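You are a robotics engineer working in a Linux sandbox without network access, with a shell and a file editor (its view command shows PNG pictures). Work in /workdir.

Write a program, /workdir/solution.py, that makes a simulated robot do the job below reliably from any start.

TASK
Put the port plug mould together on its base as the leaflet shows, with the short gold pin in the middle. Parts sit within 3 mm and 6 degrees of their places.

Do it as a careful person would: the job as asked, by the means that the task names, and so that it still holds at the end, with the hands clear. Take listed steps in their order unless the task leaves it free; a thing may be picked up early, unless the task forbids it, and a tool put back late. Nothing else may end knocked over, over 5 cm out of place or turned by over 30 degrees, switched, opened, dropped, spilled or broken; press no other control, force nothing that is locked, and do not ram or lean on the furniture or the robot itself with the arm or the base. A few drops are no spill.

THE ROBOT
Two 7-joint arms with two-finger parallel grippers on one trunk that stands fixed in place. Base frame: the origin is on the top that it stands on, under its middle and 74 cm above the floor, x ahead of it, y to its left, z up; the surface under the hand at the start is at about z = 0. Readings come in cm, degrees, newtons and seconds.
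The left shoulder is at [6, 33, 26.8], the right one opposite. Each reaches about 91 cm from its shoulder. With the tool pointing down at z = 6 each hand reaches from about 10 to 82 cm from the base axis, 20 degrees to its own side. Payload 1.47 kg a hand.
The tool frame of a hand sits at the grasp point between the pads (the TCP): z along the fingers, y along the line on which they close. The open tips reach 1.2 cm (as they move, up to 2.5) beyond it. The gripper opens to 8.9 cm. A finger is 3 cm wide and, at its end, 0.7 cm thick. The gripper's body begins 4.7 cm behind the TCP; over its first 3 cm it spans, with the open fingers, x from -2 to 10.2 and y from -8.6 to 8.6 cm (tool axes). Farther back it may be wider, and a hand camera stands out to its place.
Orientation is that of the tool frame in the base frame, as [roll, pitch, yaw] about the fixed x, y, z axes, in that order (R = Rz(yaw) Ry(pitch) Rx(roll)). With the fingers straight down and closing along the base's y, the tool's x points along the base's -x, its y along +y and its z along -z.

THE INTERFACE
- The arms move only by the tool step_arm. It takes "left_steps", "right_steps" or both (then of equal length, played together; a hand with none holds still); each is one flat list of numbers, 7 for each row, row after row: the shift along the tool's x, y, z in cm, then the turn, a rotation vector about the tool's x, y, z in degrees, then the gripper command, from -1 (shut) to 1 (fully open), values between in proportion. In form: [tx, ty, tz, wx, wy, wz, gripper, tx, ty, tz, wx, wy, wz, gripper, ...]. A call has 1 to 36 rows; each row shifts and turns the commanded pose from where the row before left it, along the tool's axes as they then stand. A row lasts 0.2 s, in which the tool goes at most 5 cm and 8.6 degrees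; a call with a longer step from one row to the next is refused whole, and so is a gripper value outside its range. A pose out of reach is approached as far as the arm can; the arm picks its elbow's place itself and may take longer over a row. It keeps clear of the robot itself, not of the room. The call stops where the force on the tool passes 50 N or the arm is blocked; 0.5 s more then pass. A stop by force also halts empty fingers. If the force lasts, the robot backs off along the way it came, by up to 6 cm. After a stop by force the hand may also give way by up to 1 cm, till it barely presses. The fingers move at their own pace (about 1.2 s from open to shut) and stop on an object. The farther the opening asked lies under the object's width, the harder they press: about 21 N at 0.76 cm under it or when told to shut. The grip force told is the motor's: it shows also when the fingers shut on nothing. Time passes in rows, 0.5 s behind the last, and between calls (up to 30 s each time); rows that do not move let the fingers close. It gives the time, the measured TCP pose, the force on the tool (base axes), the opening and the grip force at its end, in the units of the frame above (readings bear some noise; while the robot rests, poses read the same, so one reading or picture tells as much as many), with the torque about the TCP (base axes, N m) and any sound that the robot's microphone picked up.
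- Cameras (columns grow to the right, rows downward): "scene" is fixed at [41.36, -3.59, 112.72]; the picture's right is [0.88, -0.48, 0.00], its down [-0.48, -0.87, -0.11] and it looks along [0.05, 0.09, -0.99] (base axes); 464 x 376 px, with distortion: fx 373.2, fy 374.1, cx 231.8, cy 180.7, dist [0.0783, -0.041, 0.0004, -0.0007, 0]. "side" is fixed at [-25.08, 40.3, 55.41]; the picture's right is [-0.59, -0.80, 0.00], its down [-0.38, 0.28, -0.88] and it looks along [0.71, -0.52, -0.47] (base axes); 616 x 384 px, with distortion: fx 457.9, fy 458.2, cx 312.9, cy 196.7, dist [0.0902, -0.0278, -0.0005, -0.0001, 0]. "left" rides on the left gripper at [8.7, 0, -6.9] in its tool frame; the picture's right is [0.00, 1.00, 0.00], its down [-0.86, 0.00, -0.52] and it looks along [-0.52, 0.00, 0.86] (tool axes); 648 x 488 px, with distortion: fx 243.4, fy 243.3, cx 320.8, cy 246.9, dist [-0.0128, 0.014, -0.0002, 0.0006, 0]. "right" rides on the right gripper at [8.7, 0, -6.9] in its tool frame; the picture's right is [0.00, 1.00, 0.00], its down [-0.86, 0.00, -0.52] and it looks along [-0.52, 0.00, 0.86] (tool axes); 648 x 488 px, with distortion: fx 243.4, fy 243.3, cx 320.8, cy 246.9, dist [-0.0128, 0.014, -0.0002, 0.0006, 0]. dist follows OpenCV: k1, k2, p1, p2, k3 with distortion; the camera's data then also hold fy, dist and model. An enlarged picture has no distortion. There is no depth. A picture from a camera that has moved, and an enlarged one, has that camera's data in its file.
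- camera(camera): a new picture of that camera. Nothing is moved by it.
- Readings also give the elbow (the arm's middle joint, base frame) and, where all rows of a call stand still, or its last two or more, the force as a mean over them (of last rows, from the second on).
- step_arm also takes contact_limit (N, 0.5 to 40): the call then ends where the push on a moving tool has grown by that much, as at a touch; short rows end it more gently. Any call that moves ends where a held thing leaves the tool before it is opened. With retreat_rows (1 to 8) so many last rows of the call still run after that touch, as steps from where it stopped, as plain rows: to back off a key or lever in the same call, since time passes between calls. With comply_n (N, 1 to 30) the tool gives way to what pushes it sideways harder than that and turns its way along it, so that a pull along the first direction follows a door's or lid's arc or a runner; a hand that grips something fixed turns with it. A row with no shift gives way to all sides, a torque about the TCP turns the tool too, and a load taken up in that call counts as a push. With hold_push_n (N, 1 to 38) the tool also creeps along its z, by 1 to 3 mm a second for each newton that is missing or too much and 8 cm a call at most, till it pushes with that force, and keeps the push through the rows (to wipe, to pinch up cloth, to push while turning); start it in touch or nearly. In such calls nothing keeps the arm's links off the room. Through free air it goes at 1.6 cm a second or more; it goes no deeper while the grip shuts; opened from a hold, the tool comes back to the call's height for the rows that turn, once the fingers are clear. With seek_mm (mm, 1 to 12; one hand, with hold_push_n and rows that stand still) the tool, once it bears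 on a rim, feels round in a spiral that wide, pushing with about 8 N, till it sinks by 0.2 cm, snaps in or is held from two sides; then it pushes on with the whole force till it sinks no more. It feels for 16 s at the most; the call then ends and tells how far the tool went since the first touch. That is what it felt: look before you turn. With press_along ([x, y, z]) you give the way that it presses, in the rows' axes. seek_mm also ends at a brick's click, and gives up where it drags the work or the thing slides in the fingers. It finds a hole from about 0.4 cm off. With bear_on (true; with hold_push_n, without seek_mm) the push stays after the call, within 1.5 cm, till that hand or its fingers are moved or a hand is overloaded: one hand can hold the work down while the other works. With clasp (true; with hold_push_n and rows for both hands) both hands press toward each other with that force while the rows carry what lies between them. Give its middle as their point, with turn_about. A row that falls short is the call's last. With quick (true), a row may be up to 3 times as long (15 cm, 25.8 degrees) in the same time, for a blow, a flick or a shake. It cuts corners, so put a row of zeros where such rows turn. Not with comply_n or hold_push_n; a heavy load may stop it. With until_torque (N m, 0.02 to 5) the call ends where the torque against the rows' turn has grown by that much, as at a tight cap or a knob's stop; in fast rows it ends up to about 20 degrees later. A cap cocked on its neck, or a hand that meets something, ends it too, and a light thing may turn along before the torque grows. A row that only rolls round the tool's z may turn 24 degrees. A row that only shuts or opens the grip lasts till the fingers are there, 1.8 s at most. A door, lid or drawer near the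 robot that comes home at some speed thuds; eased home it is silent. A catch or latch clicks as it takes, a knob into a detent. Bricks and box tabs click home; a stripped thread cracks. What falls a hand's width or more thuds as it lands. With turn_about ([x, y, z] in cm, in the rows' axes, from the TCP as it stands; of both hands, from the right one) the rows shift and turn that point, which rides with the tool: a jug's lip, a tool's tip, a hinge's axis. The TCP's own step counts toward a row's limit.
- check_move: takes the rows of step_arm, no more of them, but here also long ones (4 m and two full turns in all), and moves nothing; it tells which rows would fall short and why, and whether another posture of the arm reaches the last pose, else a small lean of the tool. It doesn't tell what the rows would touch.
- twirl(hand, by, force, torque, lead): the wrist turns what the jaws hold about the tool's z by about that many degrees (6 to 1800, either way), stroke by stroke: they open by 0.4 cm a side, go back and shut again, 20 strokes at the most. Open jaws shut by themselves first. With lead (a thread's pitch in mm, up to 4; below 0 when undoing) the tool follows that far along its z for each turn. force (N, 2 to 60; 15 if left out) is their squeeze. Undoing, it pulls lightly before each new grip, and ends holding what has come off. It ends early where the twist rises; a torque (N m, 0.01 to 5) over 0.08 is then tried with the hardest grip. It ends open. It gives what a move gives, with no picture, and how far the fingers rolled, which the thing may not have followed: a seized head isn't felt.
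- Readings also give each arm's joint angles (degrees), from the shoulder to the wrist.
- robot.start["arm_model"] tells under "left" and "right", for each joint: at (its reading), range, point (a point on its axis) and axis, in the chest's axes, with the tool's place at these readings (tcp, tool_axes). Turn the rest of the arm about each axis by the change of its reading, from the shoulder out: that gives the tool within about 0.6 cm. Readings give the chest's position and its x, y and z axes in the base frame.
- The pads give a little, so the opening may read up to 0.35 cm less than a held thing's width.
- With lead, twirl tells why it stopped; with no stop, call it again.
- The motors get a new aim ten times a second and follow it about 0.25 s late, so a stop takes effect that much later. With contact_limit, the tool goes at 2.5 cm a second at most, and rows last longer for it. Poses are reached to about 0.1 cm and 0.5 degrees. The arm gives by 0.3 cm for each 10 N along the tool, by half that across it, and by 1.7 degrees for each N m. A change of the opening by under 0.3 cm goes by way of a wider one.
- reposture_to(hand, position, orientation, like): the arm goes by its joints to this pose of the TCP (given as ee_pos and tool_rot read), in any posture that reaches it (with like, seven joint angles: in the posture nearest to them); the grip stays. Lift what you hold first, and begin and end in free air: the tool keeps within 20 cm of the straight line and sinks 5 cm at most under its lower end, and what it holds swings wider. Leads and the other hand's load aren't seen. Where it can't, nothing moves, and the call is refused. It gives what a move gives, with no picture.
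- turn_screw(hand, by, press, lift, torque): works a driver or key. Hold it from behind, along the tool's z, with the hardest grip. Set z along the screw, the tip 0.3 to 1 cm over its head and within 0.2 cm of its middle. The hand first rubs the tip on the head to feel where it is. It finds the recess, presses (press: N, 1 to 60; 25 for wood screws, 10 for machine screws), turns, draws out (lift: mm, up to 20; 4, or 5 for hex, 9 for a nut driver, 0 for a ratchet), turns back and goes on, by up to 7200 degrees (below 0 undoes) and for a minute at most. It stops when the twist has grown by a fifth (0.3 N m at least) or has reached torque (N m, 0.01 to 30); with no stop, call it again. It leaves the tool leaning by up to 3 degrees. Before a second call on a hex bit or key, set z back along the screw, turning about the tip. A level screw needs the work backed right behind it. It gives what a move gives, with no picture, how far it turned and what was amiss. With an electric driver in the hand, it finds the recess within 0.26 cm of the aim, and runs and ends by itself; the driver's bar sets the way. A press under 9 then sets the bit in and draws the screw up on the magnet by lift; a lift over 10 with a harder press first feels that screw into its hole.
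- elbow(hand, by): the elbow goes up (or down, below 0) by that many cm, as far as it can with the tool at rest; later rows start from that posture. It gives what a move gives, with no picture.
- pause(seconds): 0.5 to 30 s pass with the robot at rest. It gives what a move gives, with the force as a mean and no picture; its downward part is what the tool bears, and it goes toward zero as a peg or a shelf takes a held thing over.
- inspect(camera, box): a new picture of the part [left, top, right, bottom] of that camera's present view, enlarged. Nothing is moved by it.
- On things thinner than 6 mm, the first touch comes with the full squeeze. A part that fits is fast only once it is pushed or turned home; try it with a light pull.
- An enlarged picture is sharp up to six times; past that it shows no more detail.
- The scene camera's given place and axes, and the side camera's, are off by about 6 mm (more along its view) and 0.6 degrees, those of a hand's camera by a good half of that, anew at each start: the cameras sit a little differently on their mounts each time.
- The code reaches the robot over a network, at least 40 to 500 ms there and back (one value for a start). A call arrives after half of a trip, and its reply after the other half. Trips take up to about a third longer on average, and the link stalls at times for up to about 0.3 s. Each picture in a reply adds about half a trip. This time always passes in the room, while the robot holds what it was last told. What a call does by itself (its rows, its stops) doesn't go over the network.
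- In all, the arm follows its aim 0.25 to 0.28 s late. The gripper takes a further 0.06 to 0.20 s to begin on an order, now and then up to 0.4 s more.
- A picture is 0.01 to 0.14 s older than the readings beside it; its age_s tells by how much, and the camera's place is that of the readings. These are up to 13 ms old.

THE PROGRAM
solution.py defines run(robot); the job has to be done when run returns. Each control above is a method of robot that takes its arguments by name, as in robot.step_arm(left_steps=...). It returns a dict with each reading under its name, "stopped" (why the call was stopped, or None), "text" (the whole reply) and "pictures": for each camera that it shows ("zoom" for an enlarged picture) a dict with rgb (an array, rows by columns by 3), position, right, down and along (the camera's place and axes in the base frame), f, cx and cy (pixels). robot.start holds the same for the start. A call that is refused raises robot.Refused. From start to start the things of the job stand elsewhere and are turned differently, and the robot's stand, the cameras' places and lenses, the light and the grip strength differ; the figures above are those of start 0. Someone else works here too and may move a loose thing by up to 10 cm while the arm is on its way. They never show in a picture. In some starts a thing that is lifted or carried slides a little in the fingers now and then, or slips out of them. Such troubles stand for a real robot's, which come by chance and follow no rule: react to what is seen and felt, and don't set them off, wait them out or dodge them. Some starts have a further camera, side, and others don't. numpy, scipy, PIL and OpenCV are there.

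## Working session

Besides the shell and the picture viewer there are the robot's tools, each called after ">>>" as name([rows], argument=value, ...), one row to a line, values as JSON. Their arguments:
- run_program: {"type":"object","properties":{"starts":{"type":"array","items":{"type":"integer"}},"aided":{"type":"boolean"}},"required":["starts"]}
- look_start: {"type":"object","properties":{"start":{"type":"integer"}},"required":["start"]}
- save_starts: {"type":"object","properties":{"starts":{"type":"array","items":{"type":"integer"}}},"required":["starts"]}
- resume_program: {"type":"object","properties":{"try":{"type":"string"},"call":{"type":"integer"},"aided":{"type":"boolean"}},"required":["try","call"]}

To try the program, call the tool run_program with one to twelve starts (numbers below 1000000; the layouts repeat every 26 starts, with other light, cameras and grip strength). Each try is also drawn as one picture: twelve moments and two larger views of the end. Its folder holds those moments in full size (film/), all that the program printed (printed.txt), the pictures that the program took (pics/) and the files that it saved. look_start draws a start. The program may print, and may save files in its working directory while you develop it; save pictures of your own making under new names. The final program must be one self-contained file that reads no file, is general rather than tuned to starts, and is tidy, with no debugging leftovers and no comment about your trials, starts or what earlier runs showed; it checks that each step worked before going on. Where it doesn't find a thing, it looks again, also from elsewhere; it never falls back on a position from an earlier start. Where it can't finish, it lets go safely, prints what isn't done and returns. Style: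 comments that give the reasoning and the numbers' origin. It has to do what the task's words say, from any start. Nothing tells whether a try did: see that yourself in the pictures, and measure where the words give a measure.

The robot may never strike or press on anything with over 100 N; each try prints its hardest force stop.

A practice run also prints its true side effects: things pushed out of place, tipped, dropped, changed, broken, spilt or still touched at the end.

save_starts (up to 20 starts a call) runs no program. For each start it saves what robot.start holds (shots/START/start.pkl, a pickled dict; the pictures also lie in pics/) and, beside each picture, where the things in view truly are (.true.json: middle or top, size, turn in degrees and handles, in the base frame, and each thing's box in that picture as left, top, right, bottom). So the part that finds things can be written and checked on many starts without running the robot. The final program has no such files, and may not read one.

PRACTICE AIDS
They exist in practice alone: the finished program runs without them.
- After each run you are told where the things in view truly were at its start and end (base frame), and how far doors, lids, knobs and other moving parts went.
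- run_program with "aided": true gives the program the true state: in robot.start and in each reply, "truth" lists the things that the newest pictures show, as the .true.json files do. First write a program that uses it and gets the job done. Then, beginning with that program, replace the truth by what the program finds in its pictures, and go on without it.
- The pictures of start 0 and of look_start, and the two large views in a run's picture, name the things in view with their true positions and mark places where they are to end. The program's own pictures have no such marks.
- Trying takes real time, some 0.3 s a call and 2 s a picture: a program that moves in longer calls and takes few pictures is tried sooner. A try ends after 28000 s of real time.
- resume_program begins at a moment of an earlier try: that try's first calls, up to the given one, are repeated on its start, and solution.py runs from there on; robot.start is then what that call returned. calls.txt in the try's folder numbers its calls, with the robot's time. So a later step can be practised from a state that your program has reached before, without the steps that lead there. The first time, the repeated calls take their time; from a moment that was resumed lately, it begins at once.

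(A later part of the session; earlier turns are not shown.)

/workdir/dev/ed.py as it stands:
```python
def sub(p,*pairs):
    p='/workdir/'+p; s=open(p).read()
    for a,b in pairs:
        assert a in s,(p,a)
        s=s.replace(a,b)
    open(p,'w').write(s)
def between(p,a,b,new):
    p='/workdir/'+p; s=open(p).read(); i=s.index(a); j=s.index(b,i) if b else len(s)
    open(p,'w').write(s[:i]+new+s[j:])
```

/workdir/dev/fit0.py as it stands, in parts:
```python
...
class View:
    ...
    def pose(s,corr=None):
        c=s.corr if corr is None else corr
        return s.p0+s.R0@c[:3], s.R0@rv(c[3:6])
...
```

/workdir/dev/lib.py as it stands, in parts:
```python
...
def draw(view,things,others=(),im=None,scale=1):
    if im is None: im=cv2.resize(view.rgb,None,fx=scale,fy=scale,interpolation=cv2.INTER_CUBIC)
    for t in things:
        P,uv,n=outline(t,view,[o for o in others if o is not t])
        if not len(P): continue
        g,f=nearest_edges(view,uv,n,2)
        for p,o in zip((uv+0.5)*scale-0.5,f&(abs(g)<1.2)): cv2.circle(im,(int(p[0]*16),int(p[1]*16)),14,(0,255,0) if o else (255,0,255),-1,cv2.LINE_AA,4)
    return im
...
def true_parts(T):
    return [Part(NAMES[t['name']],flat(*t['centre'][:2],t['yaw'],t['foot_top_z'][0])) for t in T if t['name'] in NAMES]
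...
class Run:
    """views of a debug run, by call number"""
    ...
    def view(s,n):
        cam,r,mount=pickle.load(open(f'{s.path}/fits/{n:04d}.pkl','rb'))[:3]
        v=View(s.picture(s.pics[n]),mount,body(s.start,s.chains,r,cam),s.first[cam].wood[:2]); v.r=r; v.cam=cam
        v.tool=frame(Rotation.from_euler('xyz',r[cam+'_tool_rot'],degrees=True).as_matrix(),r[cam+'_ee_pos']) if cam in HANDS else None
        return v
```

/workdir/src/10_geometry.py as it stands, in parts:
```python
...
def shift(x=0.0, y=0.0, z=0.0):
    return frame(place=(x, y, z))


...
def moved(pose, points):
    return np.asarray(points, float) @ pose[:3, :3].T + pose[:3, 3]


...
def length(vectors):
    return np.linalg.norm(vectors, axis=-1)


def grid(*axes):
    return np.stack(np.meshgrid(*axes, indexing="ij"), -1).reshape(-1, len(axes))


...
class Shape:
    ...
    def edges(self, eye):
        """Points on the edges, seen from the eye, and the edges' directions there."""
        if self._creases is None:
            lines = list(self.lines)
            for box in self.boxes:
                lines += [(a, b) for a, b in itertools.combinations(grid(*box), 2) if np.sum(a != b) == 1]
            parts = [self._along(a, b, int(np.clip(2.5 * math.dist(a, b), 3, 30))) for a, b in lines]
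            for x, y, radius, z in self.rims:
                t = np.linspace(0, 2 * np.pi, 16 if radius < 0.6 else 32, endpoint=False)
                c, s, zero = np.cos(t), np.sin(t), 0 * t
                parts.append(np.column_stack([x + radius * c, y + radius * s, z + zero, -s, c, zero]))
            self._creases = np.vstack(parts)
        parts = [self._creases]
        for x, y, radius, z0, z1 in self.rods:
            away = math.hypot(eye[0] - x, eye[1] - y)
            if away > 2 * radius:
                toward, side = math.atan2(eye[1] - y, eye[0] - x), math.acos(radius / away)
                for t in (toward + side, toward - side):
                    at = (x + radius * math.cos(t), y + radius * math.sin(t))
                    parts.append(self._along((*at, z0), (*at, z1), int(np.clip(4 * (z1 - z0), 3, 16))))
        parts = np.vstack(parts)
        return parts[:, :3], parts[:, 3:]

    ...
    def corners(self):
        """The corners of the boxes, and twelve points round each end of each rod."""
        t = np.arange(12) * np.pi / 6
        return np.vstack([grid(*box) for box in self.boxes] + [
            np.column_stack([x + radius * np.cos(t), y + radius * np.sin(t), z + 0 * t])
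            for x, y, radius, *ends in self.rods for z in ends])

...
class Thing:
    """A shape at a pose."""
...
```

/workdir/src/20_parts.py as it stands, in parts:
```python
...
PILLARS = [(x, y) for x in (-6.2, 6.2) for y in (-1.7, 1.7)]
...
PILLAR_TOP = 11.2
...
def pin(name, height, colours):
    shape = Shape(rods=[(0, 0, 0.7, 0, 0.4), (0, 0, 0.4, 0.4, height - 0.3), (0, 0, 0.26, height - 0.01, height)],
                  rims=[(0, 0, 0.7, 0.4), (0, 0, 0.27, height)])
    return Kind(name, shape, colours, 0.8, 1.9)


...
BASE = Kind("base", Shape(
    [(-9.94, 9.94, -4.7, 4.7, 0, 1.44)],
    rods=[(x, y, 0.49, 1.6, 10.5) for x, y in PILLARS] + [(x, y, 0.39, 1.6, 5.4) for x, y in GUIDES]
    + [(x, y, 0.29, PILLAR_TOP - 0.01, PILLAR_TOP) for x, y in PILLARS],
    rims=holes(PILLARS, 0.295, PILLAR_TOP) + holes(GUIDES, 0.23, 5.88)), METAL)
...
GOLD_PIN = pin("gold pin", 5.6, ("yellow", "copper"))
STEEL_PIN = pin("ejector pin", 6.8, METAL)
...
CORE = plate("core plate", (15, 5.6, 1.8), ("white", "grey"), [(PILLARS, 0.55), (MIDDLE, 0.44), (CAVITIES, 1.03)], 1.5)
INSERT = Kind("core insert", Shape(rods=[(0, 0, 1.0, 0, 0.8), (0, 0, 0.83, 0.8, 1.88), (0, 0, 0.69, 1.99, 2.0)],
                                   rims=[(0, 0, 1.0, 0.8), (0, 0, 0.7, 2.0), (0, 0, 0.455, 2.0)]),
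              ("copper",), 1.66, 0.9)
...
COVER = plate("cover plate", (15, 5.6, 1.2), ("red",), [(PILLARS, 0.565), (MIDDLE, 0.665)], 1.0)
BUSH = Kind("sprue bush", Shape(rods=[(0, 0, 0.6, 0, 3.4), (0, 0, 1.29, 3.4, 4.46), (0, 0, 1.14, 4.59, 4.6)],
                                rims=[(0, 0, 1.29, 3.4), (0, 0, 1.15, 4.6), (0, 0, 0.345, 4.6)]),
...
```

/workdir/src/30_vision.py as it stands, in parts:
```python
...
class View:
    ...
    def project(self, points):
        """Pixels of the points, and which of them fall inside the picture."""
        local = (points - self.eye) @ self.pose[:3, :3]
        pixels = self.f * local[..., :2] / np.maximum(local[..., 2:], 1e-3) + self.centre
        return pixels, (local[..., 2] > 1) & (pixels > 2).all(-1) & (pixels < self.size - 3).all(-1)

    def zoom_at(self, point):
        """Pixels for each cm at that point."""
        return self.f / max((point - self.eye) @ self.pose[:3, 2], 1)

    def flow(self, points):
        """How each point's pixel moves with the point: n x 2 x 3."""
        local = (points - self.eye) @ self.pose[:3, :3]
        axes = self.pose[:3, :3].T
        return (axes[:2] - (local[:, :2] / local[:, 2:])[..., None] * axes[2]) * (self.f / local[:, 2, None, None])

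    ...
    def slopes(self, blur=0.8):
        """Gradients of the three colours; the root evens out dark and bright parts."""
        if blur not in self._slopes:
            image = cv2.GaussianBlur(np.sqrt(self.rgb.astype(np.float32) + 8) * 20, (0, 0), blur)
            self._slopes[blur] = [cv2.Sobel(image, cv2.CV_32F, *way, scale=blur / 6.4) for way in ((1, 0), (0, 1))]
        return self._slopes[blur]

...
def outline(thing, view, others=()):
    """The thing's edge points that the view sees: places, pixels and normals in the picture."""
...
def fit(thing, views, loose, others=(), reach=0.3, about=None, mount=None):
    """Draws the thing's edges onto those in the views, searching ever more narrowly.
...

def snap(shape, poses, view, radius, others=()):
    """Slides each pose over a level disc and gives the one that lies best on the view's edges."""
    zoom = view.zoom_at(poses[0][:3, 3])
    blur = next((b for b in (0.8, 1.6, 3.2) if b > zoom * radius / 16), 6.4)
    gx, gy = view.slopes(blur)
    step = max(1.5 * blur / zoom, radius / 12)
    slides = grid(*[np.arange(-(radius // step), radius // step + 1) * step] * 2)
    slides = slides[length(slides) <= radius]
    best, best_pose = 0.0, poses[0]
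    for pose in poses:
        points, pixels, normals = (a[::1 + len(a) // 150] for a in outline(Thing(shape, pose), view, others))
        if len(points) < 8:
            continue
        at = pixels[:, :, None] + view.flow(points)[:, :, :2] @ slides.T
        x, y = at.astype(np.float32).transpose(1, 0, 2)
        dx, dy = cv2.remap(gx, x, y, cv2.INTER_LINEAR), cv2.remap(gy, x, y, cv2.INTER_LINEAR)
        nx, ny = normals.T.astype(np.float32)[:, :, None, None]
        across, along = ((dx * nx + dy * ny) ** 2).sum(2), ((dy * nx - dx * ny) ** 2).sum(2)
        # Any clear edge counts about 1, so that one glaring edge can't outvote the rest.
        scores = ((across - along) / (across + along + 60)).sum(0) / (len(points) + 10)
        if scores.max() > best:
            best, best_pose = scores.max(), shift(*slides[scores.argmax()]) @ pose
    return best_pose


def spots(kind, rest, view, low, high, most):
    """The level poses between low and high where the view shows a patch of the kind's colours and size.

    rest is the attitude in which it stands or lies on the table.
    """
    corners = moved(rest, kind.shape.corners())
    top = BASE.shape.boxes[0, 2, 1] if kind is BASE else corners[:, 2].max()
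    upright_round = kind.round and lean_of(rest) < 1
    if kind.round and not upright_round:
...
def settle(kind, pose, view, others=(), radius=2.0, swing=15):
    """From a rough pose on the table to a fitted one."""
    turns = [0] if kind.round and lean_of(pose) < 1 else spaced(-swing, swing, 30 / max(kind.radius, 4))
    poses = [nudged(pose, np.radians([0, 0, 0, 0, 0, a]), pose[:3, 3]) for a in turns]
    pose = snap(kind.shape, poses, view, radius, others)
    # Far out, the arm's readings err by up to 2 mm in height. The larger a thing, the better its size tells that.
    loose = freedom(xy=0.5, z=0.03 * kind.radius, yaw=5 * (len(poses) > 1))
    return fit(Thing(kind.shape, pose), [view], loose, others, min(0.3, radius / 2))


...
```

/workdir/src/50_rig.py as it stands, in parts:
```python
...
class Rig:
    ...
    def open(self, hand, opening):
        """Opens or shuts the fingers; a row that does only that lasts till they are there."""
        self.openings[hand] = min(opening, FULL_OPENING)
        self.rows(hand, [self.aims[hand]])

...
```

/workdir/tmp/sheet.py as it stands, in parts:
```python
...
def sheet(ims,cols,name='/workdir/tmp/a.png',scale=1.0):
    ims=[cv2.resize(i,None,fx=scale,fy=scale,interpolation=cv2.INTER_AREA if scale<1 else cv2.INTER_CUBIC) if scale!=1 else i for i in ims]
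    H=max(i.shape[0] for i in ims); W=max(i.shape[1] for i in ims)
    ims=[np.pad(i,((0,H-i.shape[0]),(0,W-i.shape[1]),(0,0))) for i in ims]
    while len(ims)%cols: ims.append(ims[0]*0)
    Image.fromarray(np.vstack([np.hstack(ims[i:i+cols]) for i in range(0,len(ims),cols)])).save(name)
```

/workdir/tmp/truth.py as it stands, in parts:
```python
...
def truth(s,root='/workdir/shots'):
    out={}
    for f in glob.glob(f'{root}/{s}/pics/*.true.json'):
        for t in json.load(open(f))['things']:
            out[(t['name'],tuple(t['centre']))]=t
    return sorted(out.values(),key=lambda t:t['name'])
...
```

```bash
cd /workdir && cat dev/build.py dev/debug.py dev/ed.py dev/exp2.py dev/lib.py tmp/show.py; ls runs tmp; cat tmp/t10.py
```

```text
import glob,sys
src=''.join(open(f).read() for f in sorted(glob.glob('/workdir/src/[0-9]*.py')))
for t in sys.argv[1:]: src+='\n\n'+open(f'/workdir/dev/{t}.py').read()
compile(src,'s','exec'); open('/workdir/solution.py','w').write(src); print(len(src.splitlines()),'lines')
# ---- development only: logging ----
import time as _time, pickle as _pickle, os as _os, sys as _sys
np.set_printoptions(precision=2,suppress=True,linewidth=200)
_LOG=open('log.txt','w'); _os.makedirs('fits',exist_ok=True); _N=[0,0]; _RIG=[None]
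def log(*a):
    print(f'[{_N[0]} t{_RIG[0].now["time"] if _RIG[0] else 0:.0f} c{_time.process_time():.0f}]',*a,file=_LOG,flush=True)
def _p(T): return f'({T[0,3]:.2f},{T[1,3]:.2f},{T[2,3]:.2f} yaw{yaw_of(T):.1f} lean{min(lean_of(T),180-lean_of(T)):.1f})'
class _Spy:
    def __init__(s,robot): s.r=robot; s.start=robot.start; s.Refused=robot.Refused
    def __getattr__(s,name):
        f=getattr(s.r,name)
        def call(**k):
            _N[0]+=1
            try: r=f(**k)
            except s.r.Refused as e:
                log('REFUSED',name,e); raise
            odd={a:b for a,b in r.items() if a not in s.start and 'mean force' not in a and 'joints allow' not in a and 'stopped' not in a and b is not None}
            if odd and name not in('camera','inspect'): log('  reply',odd)
            if r.get('truth'): s.truth=r['truth']
            return r
        return call
_init=Rig.__init__
def _i(s,robot): _init(s,_Spy(robot)); _RIG[0]=s
Rig.__init__=_i
_rows=Rig.rows
def _r(s,hand,poses,**k):
    stop=_rows(s,hand,poses,**k); T=s.tool(hand); n=s.now
    log(f'rows {hand[0]} n{len(poses)}',k or '',_p(T),'off',T[:3,3]-poses[-1][:3,3],twist(T@inverse(poses[-1])),'F',n[hand+'_force'],'w',n[hand+'_gripper_width'],'q',s.posture(hand).round(0).astype(int),(stop or '')[:110])
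    return stop
Rig.rows=_r
_swing=Rig.swing
def _s(s,hand,goal):
    n=_N[0]; stop=_swing(s,hand,goal); T=s.tool(hand)
    log(f'swing {hand[0]} x{_N[0]-n}',_p(T),'off',T[:3,3]-s.aims[hand][:3,3],'q',s.posture(hand).round(0).astype(int),'dq',(s.posture(hand)-goal).round(0).astype(int),'F',s.now[hand+'_force'],'w',s.now[hand+'_gripper_width'],stop or '')
    return stop
Rig.swing=_s
_look=Rig.look
def _l(s,camera,points=None):
    v=_look(s,camera,points)
    if v is not None: v.n=_N[0]; v.cam=camera; v.readings={k:x for k,x in s.now.items() if k not in('pictures','text','truth','arm_model')}; v.mount=s.mounts[camera].copy()
    if v is not None: _pickle.dump((v.cam,v.readings,v.mount),open(f'fits/{v.n:04d}.pkl','wb'))
    return v
Rig.look=_l
_fit=fit
def _name(shape): return next((k.name for k in [BASE,RACK]+[s.kind for s in STEPS] if k.shape is shape),'other').replace(' ','_')
def fit(thing,views,loose,others=(),reach=0.3,about=None,mount=None):
    f=_fit(thing,views,loose,others,reach,about,mount)
    log('fit',_name(thing.shape),[getattr(v,'n',0) for v in views],_p(f.pose),'d',f.pose[:3,3]-thing.pose[:3,3],twist(f.pose@inverse(thing.pose)),f'share {f.share:.2f} n{f.count}',*((mount[:3,3],twist(mount)) if mount is not None else ()))
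    if len(views)==1 and getattr(views[0],'n',0):
        v=views[0]; im=v.rgb.copy(); P,uv,n=outline(Thing(thing.shape,f.pose),v,others)
        if len(P):
            g,ok=nearest_edges(v,uv,n,2)
            for p,o in zip(uv,ok&(abs(g)<1.2)): cv2.circle(im,(int(p[0]*16),int(p[1]*16)),20,(0,255,0) if o else (255,0,255),-1,cv2.LINE_AA,4)
        _N[1]+=1; cv2.putText(im,f'{v.n} {_name(thing.shape)} {f.share:.2f}',(5,24),0,0.8,(255,255,0),2)
        cv2.imwrite(f'fits/{v.n:04d}_{_N[1]:04d}_{_name(thing.shape)}.jpg',im[...,::-1])
    return f
def sub(p,*pairs):
    p='/workdir/'+p; s=open(p).read()
    for a,b in pairs:
        assert a in s,(p,a)
        s=s.replace(a,b)
    open(p,'w').write(s)
def between(p,a,b,new):
    p='/workdir/'+p; s=open(p).read(); i=s.index(a); j=s.index(b,i) if b else len(s)
    open(p,'w').write(s[:i]+new+s[j:])
def run(robot):
    s=Handler(robot); s.find_room()
    hand=min(HANDS,key=lambda h:moved(inverse(s.table),s.rig.chains[h].shoulder)[1])
    s.survey(hand); s.calibrate(HANDS[hand=='left'])
    print('missing',[k.name for k in s.missing()],s.rig.now['time'],_time.process_time())
    for step in STEPS:
      for attempt in range(3):
        try:
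            s.survey(hand)
            best=None
            for tilt in (0,15,-15,30,-30,45):
                for part in [p for p in s.loose if p.kind is step.kind]:
                    for h in HANDS:
                        ch=[g for g in grips(part,tilt) if g.width==part.kind.width]
                        v=ch and best_visit(s.space(h,part,other_parked=True),h,s.rig.posture(h),part,ch)
                        w=v and s.seat_visit(h,step,inverse(v.grip.tool)@part.pose,v.grip.width)
                        if w and (not best or v.cost+w.cost<best[0]): best=(v.cost+w.cost,part,v)
                if best: break
            if not best: print('no plan',step.kind.name); return
            _,part,v=best; hand=v.hand; log('=== step',step.kind.name,hand,tilt,_p(part.pose))
            s.take(part,v); s.seat(hand,step); break
        except Setback as e:
            err=e
            log('SETBACK',e); print('setback',step.kind.name,e)
            if s.held or 'seat' in str(e): return
            s.rig.line(hand,shift(z=max(0,18-s.rig.aims[hand][2,3]))@s.rig.aims[hand])
      else: return
    s.park(hand)
import glob,sys,pickle,time,os
sys.path.insert(0,'/workdir/tmp')
from PIL import Image
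for _f in sorted(glob.glob('/workdir/src/[1-8]*.py')): exec(compile(open(_f).read(),_f,'exec'))
from truth import truth
from sheet import sheet
np.set_printoptions(precision=3,suppress=True,linewidth=170)
def draw(view,things,others=(),im=None,scale=1):
    if im is None: im=cv2.resize(view.rgb,None,fx=scale,fy=scale,interpolation=cv2.INTER_CUBIC)
    for t in things:
        P,uv,n=outline(t,view,[o for o in others if o is not t])
        if not len(P): continue
        g,f=nearest_edges(view,uv,n,2)
        for p,o in zip((uv+0.5)*scale-0.5,f&(abs(g)<1.2)): cv2.circle(im,(int(p[0]*16),int(p[1]*16)),14,(0,255,0) if o else (255,0,255),-1,cv2.LINE_AA,4)
    return im
def fit_dims(make,dims,free,pose,views,loose,others=(),reach=0.15,rounds=6,per_view=False):
    """alternate pose fit and linear dims fit (joint GN with numeric jacobian)"""
    dims=dict(dims); poses=[pose.copy() for v in views]
    for it in range(rounds):
        R=[];G=[];W=[]; nv=len(views); nd=len(free)
        for k,v in enumerate(views):
            pose=poses[k]; sh=make(**dims); eye=moved(inverse(pose),v.eye); L,_=sh.edges(eye); A=moved(pose,L)
            P,uv,n=outline(Thing(sh,pose),v,others)
            idx=np.array([np.argmin(length(A-p)) for p in P])
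            w=max(2,reach*v.zoom_at(pose[:3,3])*0.6**it); g,f=nearest_edges(v,uv,n,w)
            pull=np.einsum('ni,nij->nj',n,v.flow(P)); row=np.zeros((len(P),nd+6*nv))
            for j,name in enumerate(free):
                for e in (1e-4,-1e-4):
                    d=dict(dims); d[name]+=e; L2=make(**d).edges(eye)[0]
                    if len(L2)==len(L): break
                row[:,j]=(pull*((moved(pose,L2)-A)[idx]/e)).sum(1)
            kk=k if per_view else 0
            row[:,nd+6*kk:nd+6*kk+6]=np.hstack([pull,cross(P-pose[:3,3],pull)])
            R.append(row[f]);G.append(g[f]);W.append(np.full(f.sum(),max(.5,w/4)))
        R=np.vstack(R);G=np.concatenate(G);W=np.concatenate(W); st=np.r_[np.full(nd,1/0.3**2),np.tile(1/loose**2,nv)]; x=np.zeros(len(st))
        for _ in range(8):
            w=R.T/(W**2+(G-R@x)**2); x=np.linalg.solve(w@R+np.diag(st),w@G)
        for j,name in enumerate(free): dims[name]+=x[j]
        for k in range(nv):
            kk=k if per_view else 0; poses[k]=nudged(poses[k],x[nd+6*kk:nd+6*kk+6],poses[k][:3,3])
    print(make.__name__,{k:round(float(dims[k]),3) for k in free},'mad',np.median(abs(G-R@x)).round(2),'at',poses[0][:3,3],round(yaw_of(poses[0]),2))
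    return dims,poses
def body(d,chains,r=None,own=None):
    r=r or d; out=[Thing(MAST)]
    for h in HANDS:
        q=np.array([r[h+'_joint angles']]); T=frame(Rotation.from_euler('xyz',r[h+'_tool_rot'],degrees=True).as_matrix(),r[h+'_ee_pos'])
        out.append(Thing(Shape(balls=np.c_[chains[h].balls(q)[0],chains[h].radii])))
        out.append(Thing((fingers_and_nose if h==own else gripper)(r[h+'_gripper_width']),T))
    return out
def start_views(s):
    d=pickle.load(open(f'/workdir/shots/{s}/start.pkl','rb')); C={h:Chain(d,h) for h in HANDS}
    return d,C,{c:View(p,np.eye(4),body(d,C,own=c)) for c,p in d['pictures'].items()}
PAL=np.array([(170,130,90),(30,30,30),(128,128,128),(240,240,240),(0,80,255),(0,160,0),(255,0,0),(255,255,0),(255,110,0)],np.uint8)
NAMES={'cavity plate':CAVITY,'core insert':INSERT,'core plate':CORE,'cover plate':COVER,'ejector pin':STEEL_PIN,'ejector plate':EJECTOR,'locating ring':RING,'retainer plate':RETAINER,'return spring':SPRING,'spacer block':SPACER,'sprue bush':BUSH,'sprue puller':GOLD_PIN}
def true_parts(T):
    return [Part(NAMES[t['name']],flat(*t['centre'][:2],t['yaw'],t['foot_top_z'][0])) for t in T if t['name'] in NAMES]
import json
class Run:
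    """views of a debug run, by call number"""
        s.path=path=glob.glob(f'/workdir/runs/{path}*')[0]; n=int(path.split('start')[1])
        s.start=pickle.load(open(f'/workdir/shots/{n%26}/start.pkl','rb')); s.chains={h:Chain(s.start,h) for h in HANDS}
        pics=[f for f in sorted(glob.glob(path+'/pics/*.png'),key=lambda f:int(os.path.basename(f).split('_')[0])) if not os.path.basename(f).startswith('000_')]
        pk=sorted(glob.glob(path+'/fits/*.pkl')); s.pics={int(os.path.basename(p)[:4]):f for p,f in zip(pk,pics)}
        s.first={c:View(s.picture(f'{path}/pics/000_{c}.png'),np.eye(4),[]) for c in ('left','right','scene')}
    def picture(s,f):
        d=json.load(open(f[:-3]+'json')); d['rgb']=np.array(Image.open(f).convert('RGB')); return d
    def view(s,n):
        cam,r,mount=pickle.load(open(f'{s.path}/fits/{n:04d}.pkl','rb'))[:3]
        v=View(s.picture(s.pics[n]),mount,body(s.start,s.chains,r,cam),s.first[cam].wood[:2]); v.r=r; v.cam=cam
        v.tool=frame(Rotation.from_euler('xyz',r[cam+'_tool_rot'],degrees=True).as_matrix(),r[cam+'_ee_pos']) if cam in HANDS else None
        return v
import sys,glob,numpy as np
sys.path.insert(0,'/workdir/tmp')
from sheet import sheet
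from PIL import Image
run=glob.glob(f'/workdir/runs/{sys.argv[1]}*')[0]; ims=[]
for n in sys.argv[2:]:
    fs=sorted(glob.glob(f'{run}/fits/{int(n):04d}_*.jpg'))
    if fs: ims.append(np.array(Image.open(fs[-1])))
    else:
        import os
        pics=[f for f in sorted(glob.glob(run+'/pics/*.png'),key=lambda f:int(os.path.basename(f).split('_')[0])) if not os.path.basename(f).startswith('000_')]
        pk=[int(os.path.basename(p)[:4]) for p in sorted(glob.glob(run+'/fits/*.pkl'))]
        ims.append(np.array(Image.open(pics[pk.index(int(n))]).convert('RGB')))
c=1 if len(ims)==1 else 2 if len(ims)<5 else 3 if len(ims)<10 else 4
sheet(ims,c,scale={1:1.3,2:0.9,3:0.7,4:0.55}[c])
runs:
003_start22
004_start22
005_start22
006_start5
007_start0
008_start16
009_start16
010_start16
010_start20

tmp:
a.png
armov.py
b.png
bases.pkl
c22.pkl
c5.pkl
carve.pkl
carve.py
col.py
gov.py
leaf.pkl
m22.pkl
mont.py
o1.txt
o2.txt
scene0.png
scene1.png
scene2.png
sheet.py
show.py
spheres.py
t1.py
t10.py
t11.py
t12.py
t13.py
t14.py
t15.py
t16.py
t2.py
t3.py
t4.py
t5.py
t6.py
t7.py
t8.py
t9.py
top.py
truth.py
exec(open('/workdir/dev/lib.py').read())
B=pickle.load(open('tmp/bases.pkl','rb')); Lf=pickle.load(open('tmp/leaf.pkl','rb'))
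PARK=np.array([15.,0,0,55,0,115,0])
def setup(s):
    d=pickle.load(open(f'shots/{s}/start.pkl','rb')); C={h:Chain(d,h) for h in HANDS}
    table=B[s] if (inverse(B[s])@Lf[s])[1,3]>0 else B[s]@turn('z',180)
    lp=flat(*Lf[s][:2,3],yaw_of(Lf[s])); room=[Thing(LEAFLET,lp@LEAFLET_STANCE),Thing(LEAFLET_FOOT,lp),Thing(MAST)]
    parts=true_parts(truth(s)); g=[p for p in parts if p.kind is GOLD_PIN][0]
    rack=Part(RACK,g.pose@shift(0,0,-2.6)@shift(-2.25 if 0 else 0,0,0)); rack.shape=Shape([(-11.3,11.3,-2.22,2.22,0,4)])
    return d,C,table,room,parts,rack
def space(C,h,table,room,things):
    o=HANDS[h=='left']; q=PARK[None]
    return Space(C[h].__class__ and C[h],table,room,[Thing(Shape(balls=np.c_[C[o].balls(q)[0],C[o].radii])),Thing(gripper(8.8),C[o].tools(q)[0])],things)
if __name__=='__main__':
  for s in map(int,sys.argv[1:]):
    t=time.time(); d,C,table,room,parts,rack=setup(s); placed=[]; txt=''
    for kind,x,z in STEPS:
        part=[p for p in parts if p.kind is kind][0]; parts.remove(part)
        things=parts+placed+[rack,Thing(BASE.shape,table)]
        seat=Part(kind,table@shift(x,0,z)); res={}; sres={}
        S={h:space(C,h,table,room,things) for h in HANDS}
        for h in HANDS:
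            ch=[g for g in grips(seat,0) if g.seats and (abs(wrapped(yaw_of(g.tool)-yaw_of(table),180))<8)]
            for g in ch: g.tool=nudged(g.tool,np.radians([0,0,0,0,0,-wrapped(yaw_of(g.tool)-yaw_of(table),180)]),g.tool[:3,3])
            sres[h]=best_visit(S[h],h,PARK,seat,ch,margin=0.05,plays=(0.4,))
        for ch,tilt in itertools.product((None,np.random.default_rng(0)),(0,15,-15,30,-30,45,60)):
            for h in HANDS:
                v=best_visit(S[h],h,PARK,part,grips(part,tilt),chance=ch)
                if v: res[h]=v
            if res: break
        direct=[h for h in res if res[h].grip.seats and sres[h]]
        if not all(sres.values()): txt+=f' [{kind.name} seat only {[h for h in sres if sres[h]]}]'
        if not direct or ch: txt+=f' <{kind.name}({part.pose[0,3]:.0f},{part.pose[1,3]:.0f},{wrapped(yaw_of(part.pose),180):.0f}) '+(f'tilt {tilt} {list(res)}'+(f' odd {list(res.values())[0].posture.round(0)}' if ch else '') if res else 'NONE')+'>'
        placed.append(seat)
    print(s,txt,round(time.time()-t),flush=True)
```

View /workdir/start0/pics/000_scene.png

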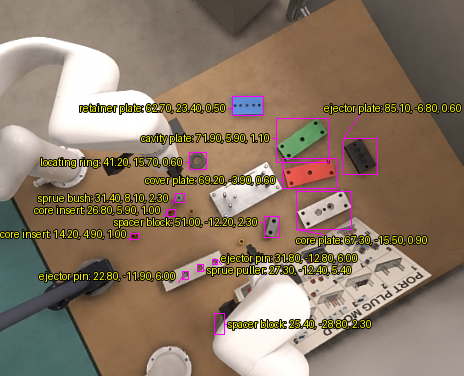

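View /workdir/start0/pics/000_side.png

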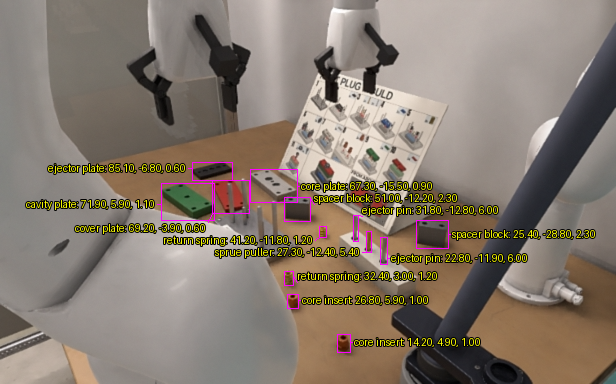

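```bash
cd /workdir && cat runs/010_start16/printed.txt | head -20; grep -n "core_insert" runs/010_start16/log.txt | cut -c1-170 | head -40; cat tmp/truth.py tmp/sheet.py; cat runs/010_start20/printed.txt; tail -20 runs/010_start20/log.txt | cut -c1-200
```

```text
missing ['core insert'] 82.2 13.133169757
setback ejector plate the ejector plate is not where it was
setback ejector plate the ejector plate has left the fingers
38:[30 t21 c6] fit core_insert [30] (25.29,5.47,-0.00 yaw0.0 lean0.0) d [ 0.08 -0.06 -0.  ] [ 0. -0.  0.] share 0.77 n75
39:[31 t21 c6] fit core_insert [31] (16.61,5.48,0.00 yaw0.0 lean0.0) d [-0.1  -0.05  0.  ] [-0.  0.  0.] share 0.54 n63
40:[32 t21 c6] fit core_insert [32] (28.36,-7.77,-0.00 yaw0.0 lean0.0) d [ 0.13  0.11 -0.  ] [-0.  0.  0.] share 0.17 n46
41:[33 t21 c6] fit core_insert [33] (28.79,-14.14,0.00 yaw0.0 lean0.0) d [ 0.02 -0.06  0.  ] [-0.  0.  0.] share 0.39 n75
42:[34 t21 c6] fit core_insert [34] (28.79,-14.11,0.00 yaw-0.0 lean0.0) d [-0.08  0.07  0.  ] [-0.  0. -0.] share 0.51 n75
57:[48 t33 c8] fit core_insert [48] (16.56,5.33,-0.00 yaw0.0 lean0.0) d [-0.04 -0.08 -0.  ] [ 0. -0.  0.] share 0.57 n75
70:[63 t48 c10] fit core_insert [63] (17.38,5.15,0.00 yaw-0.0 lean0.0) d [-0.08  0.01  0.  ] [ 0. -0. -0.] share 0.32 n74
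71:[64 t48 c10] fit core_insert [64] (25.14,5.44,-0.00 yaw-0.0 lean0.0) d [ 0.09  0.01 -0.  ] [ 0. -0. -0.] share 0.90 n51
72:[65 t48 c10] fit core_insert [65] (17.26,5.07,0.00 yaw-0.0 lean0.0) d [-0.12 -0.1   0.  ] [ 0. -0. -0.] share 0.27 n74
80:[74 t55 c11] fit core_insert [74] (40.59,27.63,0.00 yaw0.0 lean0.0) d [-0.08  0.04  0.  ] [0. 0. 0.] share 0.24 n72
81:[75 t55 c11] fit core_insert [75] (37.07,24.81,0.00 yaw-0.0 lean0.0) d [-0.09  0.15  0.  ] [ 0.  0. -0.] share 0.18 n38
82:[76 t55 c11] fit core_insert [76] (39.41,23.97,0.00 yaw0.0 lean0.0) d [-0.23  0.27  0.  ] [-0. -0.  0.] share 0.21 n56
85:[80 t62 c12] fit core_insert [80] (16.50,4.99,-0.00 yaw0.0 lean0.0) d [ 0.03 -0.09 -0.  ] [-0. -0.  0.] share 0.51 n74
86:[81 t62 c12] fit core_insert [81] (-14.05,20.49,-0.00 yaw0.0 lean0.0) d [-0.   -0.07 -0.  ] [ 0. -0.  0.] share 0.00 n0
87:[82 t62 c12] fit core_insert [82] (-13.08,19.73,0.00 yaw0.0 lean0.0) d [-0.23  0.11  0.  ] [-0. -0.  0.] share 0.11 n74
88:[83 t62 c12] fit core_insert [83] (25.19,5.28,0.00 yaw0.0 lean0.0) d [0.07 0.26 0.  ] [0. 0. 0.] share 0.51 n49
89:[84 t62 c12] fit core_insert [84] (16.53,5.01,-0.00 yaw0.0 lean0.0) d [-0.08  0.03 -0.  ] [-0.  0.  0.] share 0.53 n74
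103:[103 t89 c13] fit core_insert [103] (17.51,5.49,0.00 yaw-0.0 lean0.0) d [-0.13 -0.11  0.  ] [ 0. -0. -0.] share 0.33 n52
104:[104 t89 c13] fit core_insert [104] (29.31,-14.44,0.00 yaw0.0 lean0.0) d [-0.09 -0.05  0.  ] [0. 0. 0.] share 0.43 n65
106:[107 t92 c14] fit core_insert [107] (17.39,4.98,0.00 yaw-0.0 lean0.0) d [-0.08 -0.12  0.  ] [ 0. -0. -0.] share 0.30 n74
107:[108 t92 c14] fit core_insert [108] (26.50,5.30,-0.00 yaw-0.0 lean0.0) d [ 0.13  0.   -0.  ] [ 0.  0. -0.] share 0.22 n69
108:[109 t92 c14] fit core_insert [109] (17.49,5.10,0.00 yaw-0.0 lean0.0) d [-0.2   0.04  0.  ] [-0.  0. -0.] share 0.28 n74
109:[110 t92 c14] fit core_insert [110] (28.70,24.24,-0.00 yaw-0.0 lean0.0) d [-0.01 -0.09 -0.  ] [-0. -0. -0.] share 0.30 n64
111:[113 t97 c14] fit core_insert [113] (25.12,5.28,-0.00 yaw-0.0 lean0.0) d [-0.05 -0.03 -0.  ] [ 0.  0. -0.] share 0.98 n41
113:[116 t102 c14] fit core_insert [116] (17.23,4.98,0.00 yaw0.0 lean0.0) d [-0.17 -0.07  0.  ] [ 0. -0.  0.] share 0.35 n74
114:[117 t102 c15] fit core_insert [117] (27.12,5.09,0.00 yaw0.0 lean0.0) d [-0.01  0.03  0.  ] [-0. -0.  0.] share 0.15 n74
115:[118 t102 c15] fit core_insert [118] (17.35,5.05,0.00 yaw0.0 lean0.0) d [-0.21 -0.01  0.  ] [-0. -0.  0.] share 0.20 n74
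117:[121 t107 c15] fit core_insert [121] (40.38,27.68,-0.00 yaw0.0 lean0.0) d [ 0.01 -0.04 -0.  ] [0. 0. 0.] share 0.23 n70
118:[122 t107 c15] fit core_insert [122] (41.26,26.31,-0.00 yaw-0.0 lean0.0) d [ 0.18  0.02 -0.  ] [-0.  0. -0.] share 0.28 n75
119:[123 t107 c15] fit core_insert [123] (37.00,24.81,0.00 yaw0.0 lean0.0) d [-0.1  0.   0. ] [0. 0. 0.] share 0.28 n46
121:[126 t112 c15] fit core_insert [126] (16.51,5.00,-0.00 yaw0.0 lean0.0) d [-0.14  0.03 -0.  ] [-0. -0.  0.] share 0.57 n74
122:[127 t112 c15] fit core_insert [127] (16.52,5.00,-0.00 yaw0.0 lean0.0) d [-0.03 -0.08 -0.  ] [-0. -0.  0.] share 0.53 n74
123:[128 t112 c15] fit core_insert [128] (-13.10,19.55,0.00 yaw0.0 lean0.0) d [-0.21  0.04  0.  ] [-0. -0.  0.] share 0.07 n74
139:[142 t133 c17] fit core_insert [142] (17.58,5.50,0.00 yaw-0.0 lean0.0) d [-0.21 -0.1   0.  ] [-0. -0. -0.] share 0.34 n53
140:[143 t133 c17] fit core_insert [143] (16.54,5.24,-0.00 yaw-0.0 lean0.0) d [ 0.06  0.14 -0.  ] [ 0. -0. -0.] share 0.74 n58
import json,glob
def truth(s,root='/workdir/shots'):
    out={}
    for f in glob.glob(f'{root}/{s}/pics/*.true.json'):
        for t in json.load(open(f))['things']:
            out[(t['name'],tuple(t['centre']))]=t
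    return sorted(out.values(),key=lambda t:t['name'])
if __name__=='__main__':
    for s in range(26):
        T=truth(s)
        print(s,len(T),' '.join(f"{''.join(w[:3] for w in t['name'].split())}({t['centre'][0]:.0f},{t['centre'][1]:.0f})"+(f"T{t['tilt']}" if t['tilt'] else '') for t in T))
    sizes=set()
    for s in range(26):
        for t in truth(s): sizes.add((t['name'],tuple(t['size']),tuple(t['foot_top_z']),tuple(t.keys())))
    for x in sorted(sizes): print(x[:3])
import pickle,sys,numpy as np,cv2
from PIL import Image
def sheet(ims,cols,name='/workdir/tmp/a.png',scale=1.0):
    ims=[cv2.resize(i,None,fx=scale,fy=scale,interpolation=cv2.INTER_AREA if scale<1 else cv2.INTER_CUBIC) if scale!=1 else i for i in ims]
    H=max(i.shape[0] for i in ims); W=max(i.shape[1] for i in ims)
    ims=[np.pad(i,((0,H-i.shape[0]),(0,W-i.shape[1]),(0,0))) for i in ims]
    while len(ims)%cols: ims.append(ims[0]*0)
    Image.fromarray(np.vstack([np.hstack(ims[i:i+cols]) for i in range(0,len(ims),cols)])).save(name)
missing [] 61.7 10.214002386
no plan ejector plate
[49 t34 c8] fit sprue_bush [49] (9.25,8.05,-0.00 yaw-0.0 lean0.0) d [ 0.03  0.03 -0.  ] [-0. -0. -0.] share 0.89 n79
[50 t34 c8] fit spring [50] (9.80,-0.95,-0.00 yaw0.0 lean0.0) d [ 0.1   0.09 -0.  ] [-0.  0.  0.] share 0.75 n84
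[51 t34 c8] fit gold_pin [51] (26.73,-12.17,2.48 yaw34.7 lean0.0) d [0. 0. 0.] [0. 0. 0.] share 0.00 n0
[51 t34 c8] fit ejector_pin [51] (26.73,-12.24,2.48 yaw34.7 lean0.0) d [0. 0. 0.] [0. 0. 0.] share 0.00 n0
[52 t34 c8] fit gold_pin [52] (30.10,-9.70,2.48 yaw34.7 lean0.0) d [-0.05 -0.14  0.  ] [0. 0. 0.] share 0.54 n48
[52 t34 c9] fit ejector_pin [52] (30.10,-9.74,2.48 yaw34.7 lean0.0) d [ 0.01  0.01 -0.  ] [0. 0. 0.] share 0.94 n50
[53 t34 c9] fit gold_pin [53] (33.80,-7.13,2.48 yaw34.7 lean0.0) d [ 0.02 -0.   -0.  ] [0. 0. 0.] share 0.83 n48
[54 t34 c9] fit ejector_pin [54] (37.51,-4.61,2.48 yaw34.7 lean0.0) d [ 0.02  0.02 -0.  ] [0. 0. 0.] share 0.92 n50
[55 t45 c9] swing l x1 (45.68,15.88,30.87 yaw-117.4 lean9.9) off [-0.01 -0.01  0.05] q [ 30  -9  -2 114 -10  76 -86] dq [ 2  0 -2  0  0  0  0] F [0.2, 0.6, -0.2] w 8.89 
[57 t45 c9] fit ejector_plate [57] (61.59,46.45,-0.11 yaw15.2 lean0.0) d [-0.04 -0.05 -0.11] [-0.   -0.    0.19] share 0.99 n211
[58 t48 c9] swing l x1 (45.30,22.49,59.12 yaw-14.7 lean9.9) off [ 0.06 -0.01 -0.  ] q [ 20   0  -5  54   0 115   0] dq [ 5  0 -5 -1  0  0  0] F [-0.2, -0.1, -0.1] w 8.89 
[59 t49 c9] rows r n1  (45.26,-22.47,59.08 yaw15.2 lean10.0) off [ 0.01 -0.01 -0.04] [-0.09 -0.03  0.18] F [-0.3, 0.3, 0.8] w 8.87 q [ 15   0   0  55   0 115   0] 
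[60 t52 c9] swing r x1 (39.16,11.27,20.11 yaw-31.5 lean0.2) off [-0.06  0.02 -0.03] q [50 17  3 99 -1 64 85] dq [-3  0  3  0 -1  0  1] F [-0.2, 0.8, 0.2] w 8.87 
[62 t54 c9] swing r x1 (53.03,8.69,21.30 yaw-16.5 lean25.2) off [-0.01  0.06 -0.07] q [ 32  56   3  36  17 104  53] dq [-1  1  3 -1 -2  0  1] F [-0.9, 1.1, 0.4] w 8.87 
[64 t56 c9] swing r x1 (37.99,16.69,18.40 yaw38.6 lean0.1) off [ 0.   -0.03 -0.02] q [57 25  0 90  0 64 19] dq [0 0 0 0 0 0 0] F [0.4, 0.6, 0.4] w 8.87 
[66 t58 c10] swing r x1 (35.45,15.39,31.80 yaw58.5 lean19.9) off [-0.03 -0.01  0.02] q [ 55   2   4 107   0  52   0] dq [-4  0  4  0  0  0  0] F [0.1, 0.2, -0.7] w 8.87 
[68 t60 c10] swing r x1 (27.10,21.81,15.71 yaw133.7 lean25.0) off [-0.03 -0.05 -0.09] q [ 76  38   2  76 -22  82 -50] dq [-1  0  2  0 -1  0  1] F [-0.3, -0.6, -0.1] w 8.87 
[70 t62 c10] swing r x1 (26.97,18.65,26.06 yaw148.5 lean0.1) off [-0.01 -0.02 -0.07] q [ 69  16  -1  91   0  73 -81] dq [ 1  0 -1  0  0  0  0] F [0.6, 0.9, 0.0] w 8.87 
[71 t62 c10] fit base [61, 63, 65, 67, 69, 71] (34.67,14.21,0.02 yaw-135.0 lean0.0) d [0.02 0.19 0.09] [-0.    0.    0.16] share 0.75 n2311 [-0.04 -0.06 -0.38] [ 0.16 -0.09 -0.27]
[71 t62 c10] fit base [61, 63, 65, 67, 69, 71] (34.67,14.21,0.07 yaw-134.9 lean0.0) d [-0.    0.    0.05] [-0.    0.    0.08] share 0.76 n2311 [-0.05 -0.01 -0.42] [ 0.21 -0.07 -0.35]
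```

```bash
cd /workdir && export OMP_NUM_THREADS=1 && cat > tmp/t20.py <<'EOF'
exec(open('/workdir/dev/lib.py').read())
R=Run('010_start16')
ims=[]
for n in (30,31,48,63,80,103,116,126,143):
    v=R.view(n)
    T=[t for t in truth(16) if t['name']=='core insert']
    parts=true_parts(T)
    p=min(parts,key=lambda p:length(v.project(p.pose[None,:3,3])[0][0]-v.size/2))
    uv=v.project(p.pose[None,:3,3]+(0,0,1))[0][0]
    im=draw(v,[p]); z=v.zoom_at(p.pose[:3,3]); h=int(2.2*z); x,y=uv.astype(int)
    im=np.pad(im,((300,300),(300,300),(0,0)))[y+300-h:y+300+h,x+300-h:x+300+h]
    ims.append(cv2.resize(im,(400,400),interpolation=cv2.INTER_CUBIC)); print(n,p.pose[:3,3],z,length(v.eye-p.pose[:3,3]))
sheet(ims,3)
EOF
python3 tmp/t20.py
```

```text
30 [25.1  5.3  0. ] 27.11552062931069 54.89005151674936
31 [16.2  5.1  0. ] 26.98716634121648 58.18724160156463
48 [16.2  5.1  0. ] 34.22485894395013 43.78719613474833
63 [16.2  5.1  0. ] 39.19434793264249 43.909366463974855
80 [16.2  5.1  0. ] 40.99534567818818 36.88644856908972
103 [16.2  5.1  0. ] 22.922287383837666 65.87840040763729
116 [16.2  5.1  0. ] 38.84766507824271 43.869988407975825
126 [16.2  5.1  0. ] 41.04645192974974 36.92560837526572
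143 [16.2  5.1  0. ] 22.9153492534146 65.88267375116891
```

View /workdir/tmp/a.png

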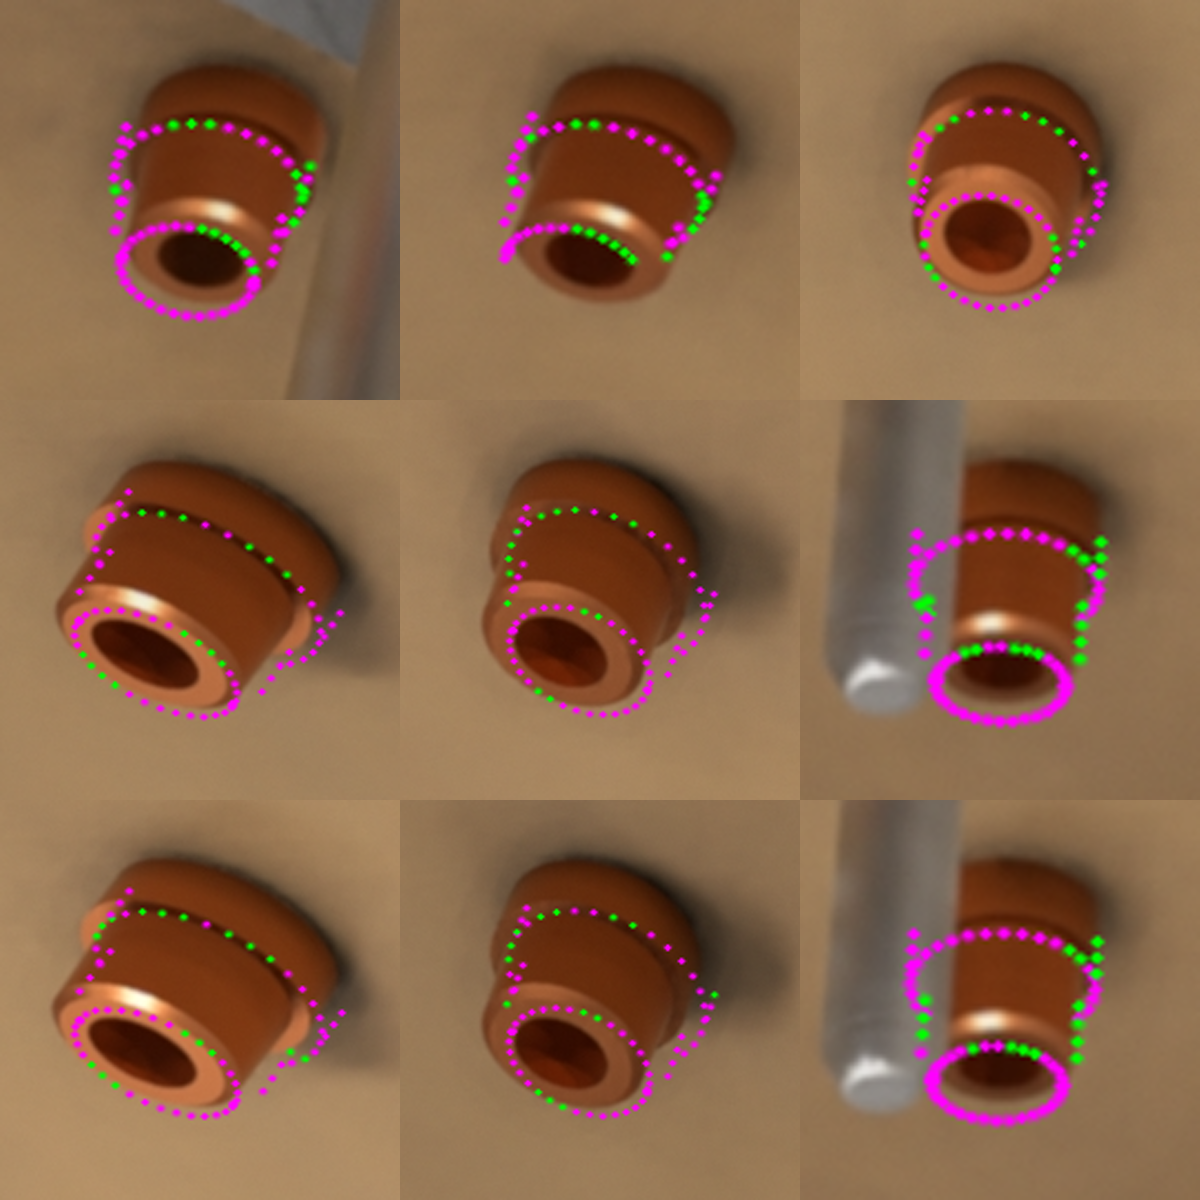

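```bash
cd /workdir && export OMP_NUM_THREADS=1 && python3 - <<'EOF'
exec(open('dev/ed.py').read())
sub('src/10_geometry.py',("""            if away > 2 * radius:
""","""            # A very short rod stands for a chamfer, which has no straight sides.
            if away > 2 * radius and z1 - z0 > 0.35:
"""))
sub('src/20_parts.py',("(0, 0, 0.26, height - 0.01, height)","(0, 0, 0.26, height - 0.3, height)"),
("[(x, y, 0.29, PILLAR_TOP - 0.01, PILLAR_TOP) for x, y in PILLARS]","[(x, y, 0.29, PILLAR_TOP - 0.3, PILLAR_TOP) for x, y in PILLARS]"),
("(0, 0, 0.69, 1.99, 2.0)]","(0, 0, 0.69, 1.88, 2.0)]"),
("rims=[(0, 0, 1.0, 0.8), (0, 0, 0.7, 2.0), (0, 0, 0.455, 2.0)]","rims=[(0, 0, 1.0, 0.16), (0, 0, 1.0, 0.8), (0, 0, 0.7, 2.0), (0, 0, 0.455, 2.0)]"),
("(0, 0, 1.14, 4.59, 4.6)]","(0, 0, 1.14, 4.46, 4.6)]"))
between('src/30_vision.py','def snap(','def spots(','''def snap(shape, poses, view, radius, others=()):
    """Slides each pose over a level disc and gives the few that lie best on the view's edges."""
    zoom = view.zoom_at(poses[0][:3, 3])
    size = length(shape.corners()[:, :2]).max()
    blur = next((b for b in (0.8, 1.6, 3.2) if b > zoom * min(radius, size) / 16), 6.4)
    gx, gy = view.slopes(blur)
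    step = max(1.5 * blur / zoom, radius / 24)
    slides = grid(*[np.arange(-(radius // step), radius // step + 1) * step] * 2)
    slides = slides[length(slides) <= radius]
    scores = np.zeros((len(poses), len(slides)))
    for i, pose in enumerate(poses):
        points, pixels, normals = (a[::1 + len(a) // 150] for a in outline(Thing(shape, pose), view, others))
        if len(points) < 8:
            continue
        at = pixels[:, :, None] + view.flow(points)[:, :, :2] @ slides.T
        x, y = at.astype(np.float32).transpose(1, 0, 2)
        dx, dy = cv2.remap(gx, x, y, cv2.INTER_LINEAR), cv2.remap(gy, x, y, cv2.INTER_LINEAR)
        nx, ny = normals.T.astype(np.float32)[:, :, None, None]
        across, along = ((dx * nx + dy * ny) ** 2).sum(2), ((dy * nx - dx * ny) ** 2).sum(2)
        # Any clear edge counts about 1, so that one glaring edge can't outvote the rest.
        scores[i] = ((across - along) / (across + along + 60)).sum(0) / (len(points) + 10)
    best, floor = [], max(0.7 * scores.max(), 0)
    while len(best) < 3 and scores.max() > floor:
        i, j = np.unravel_index(scores.argmax(), scores.shape)
        best.append(shift(*slides[j]) @ poses[i])
        scores[:, length(slides - slides[j]) < 2.5 * step] = 0
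    return best or [poses[len(poses) // 2]]


''')
sub('src/30_vision.py',("""    pose = snap(kind.shape, poses, view, radius, others)
""",""),("""    return fit(Thing(kind.shape, pose), [view], loose, others, min(0.3, radius / 2))
""","""    fits = [fit(Thing(kind.shape, pose), [view], loose, others, min(0.3, radius / 2))
            for pose in snap(kind.shape, poses, view, radius, others)]
    return max(fits, key=lambda found: found.share * found.count / (found.count + 20))
"""))
EOF
cat > tmp/t21.py <<'EOF'
exec(open('/workdir/dev/lib.py').read())
import re,collections
B=pickle.load(open('tmp/bases.pkl','rb'))
res=collections.defaultdict(list); bad=[]; t0=time.time(); rng=np.random.default_rng(0)
for run,s,upto in (('010_start16',16,135),('010_start20',20,58),('008',16,60)):
    R=Run(run); parts=true_parts(truth(s)); base=Thing(BASE.shape,B[s])
    for n in sorted(R.pics):
        if n>upto: break
        v=R.view(n)
        if v.f<300 or not v.mount[:3,3].any(): continue
        for p in parts:
            if p.kind in (GOLD_PIN,STEEL_PIN): continue
            oth=[q for q in parts if q is not p]+[base]
            if not v.project(moved(p.pose,p.shape.corners()))[1].all() or len(outline(p,v,oth)[0])<40: continue
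            d=rng.normal(size=2)*0.6
            f=settle(p.kind,shift(*d)@p.pose,v,oth)
            e=length(f.pose[:2,3]-p.pose[:2,3]); res[p.kind.name].append((e,f.share))
            if f.share<0.65 or e>0.6:
                q=Thing(p.shape,f.pose); uv=v.project(p.pose[None,:3,3]+(0,0,1))[0][0]; im=draw(v,[q],oth); h=int((p.kind.radius+1.5)*v.zoom_at(p.pose[:3,3])); x,y=uv.astype(int)
                im=cv2.resize(np.pad(im,((900,900),(900,900),(0,0)))[y+900-h:y+900+h,x+900-h:x+900+h],(300,300)); cv2.putText(im,f'{n} {f.share:.2f} e{e:.2f}',(5,24),0,0.7,(255,255,0),2); bad.append(im)
for k,r in res.items():
    r=np.array(r); print(k,len(r),'err',np.percentile(r[:,0],[50,90,100]).round(2),'share',np.percentile(r[:,1],[0,10,50]).round(2))
print(len(bad),time.time()-t0)
if bad: sheet(bad[:16],4)
EOF
python3 tmp/t21.py
```

```text
Traceback (most recent call last):
  File "/workdir/tmp/t21.py", line 10, in <module>
    if v.f<300 or not v.mount[:3,3].any(): continue
                      ^^^^^^^
AttributeError: 'View' object has no attribute 'mount'
```

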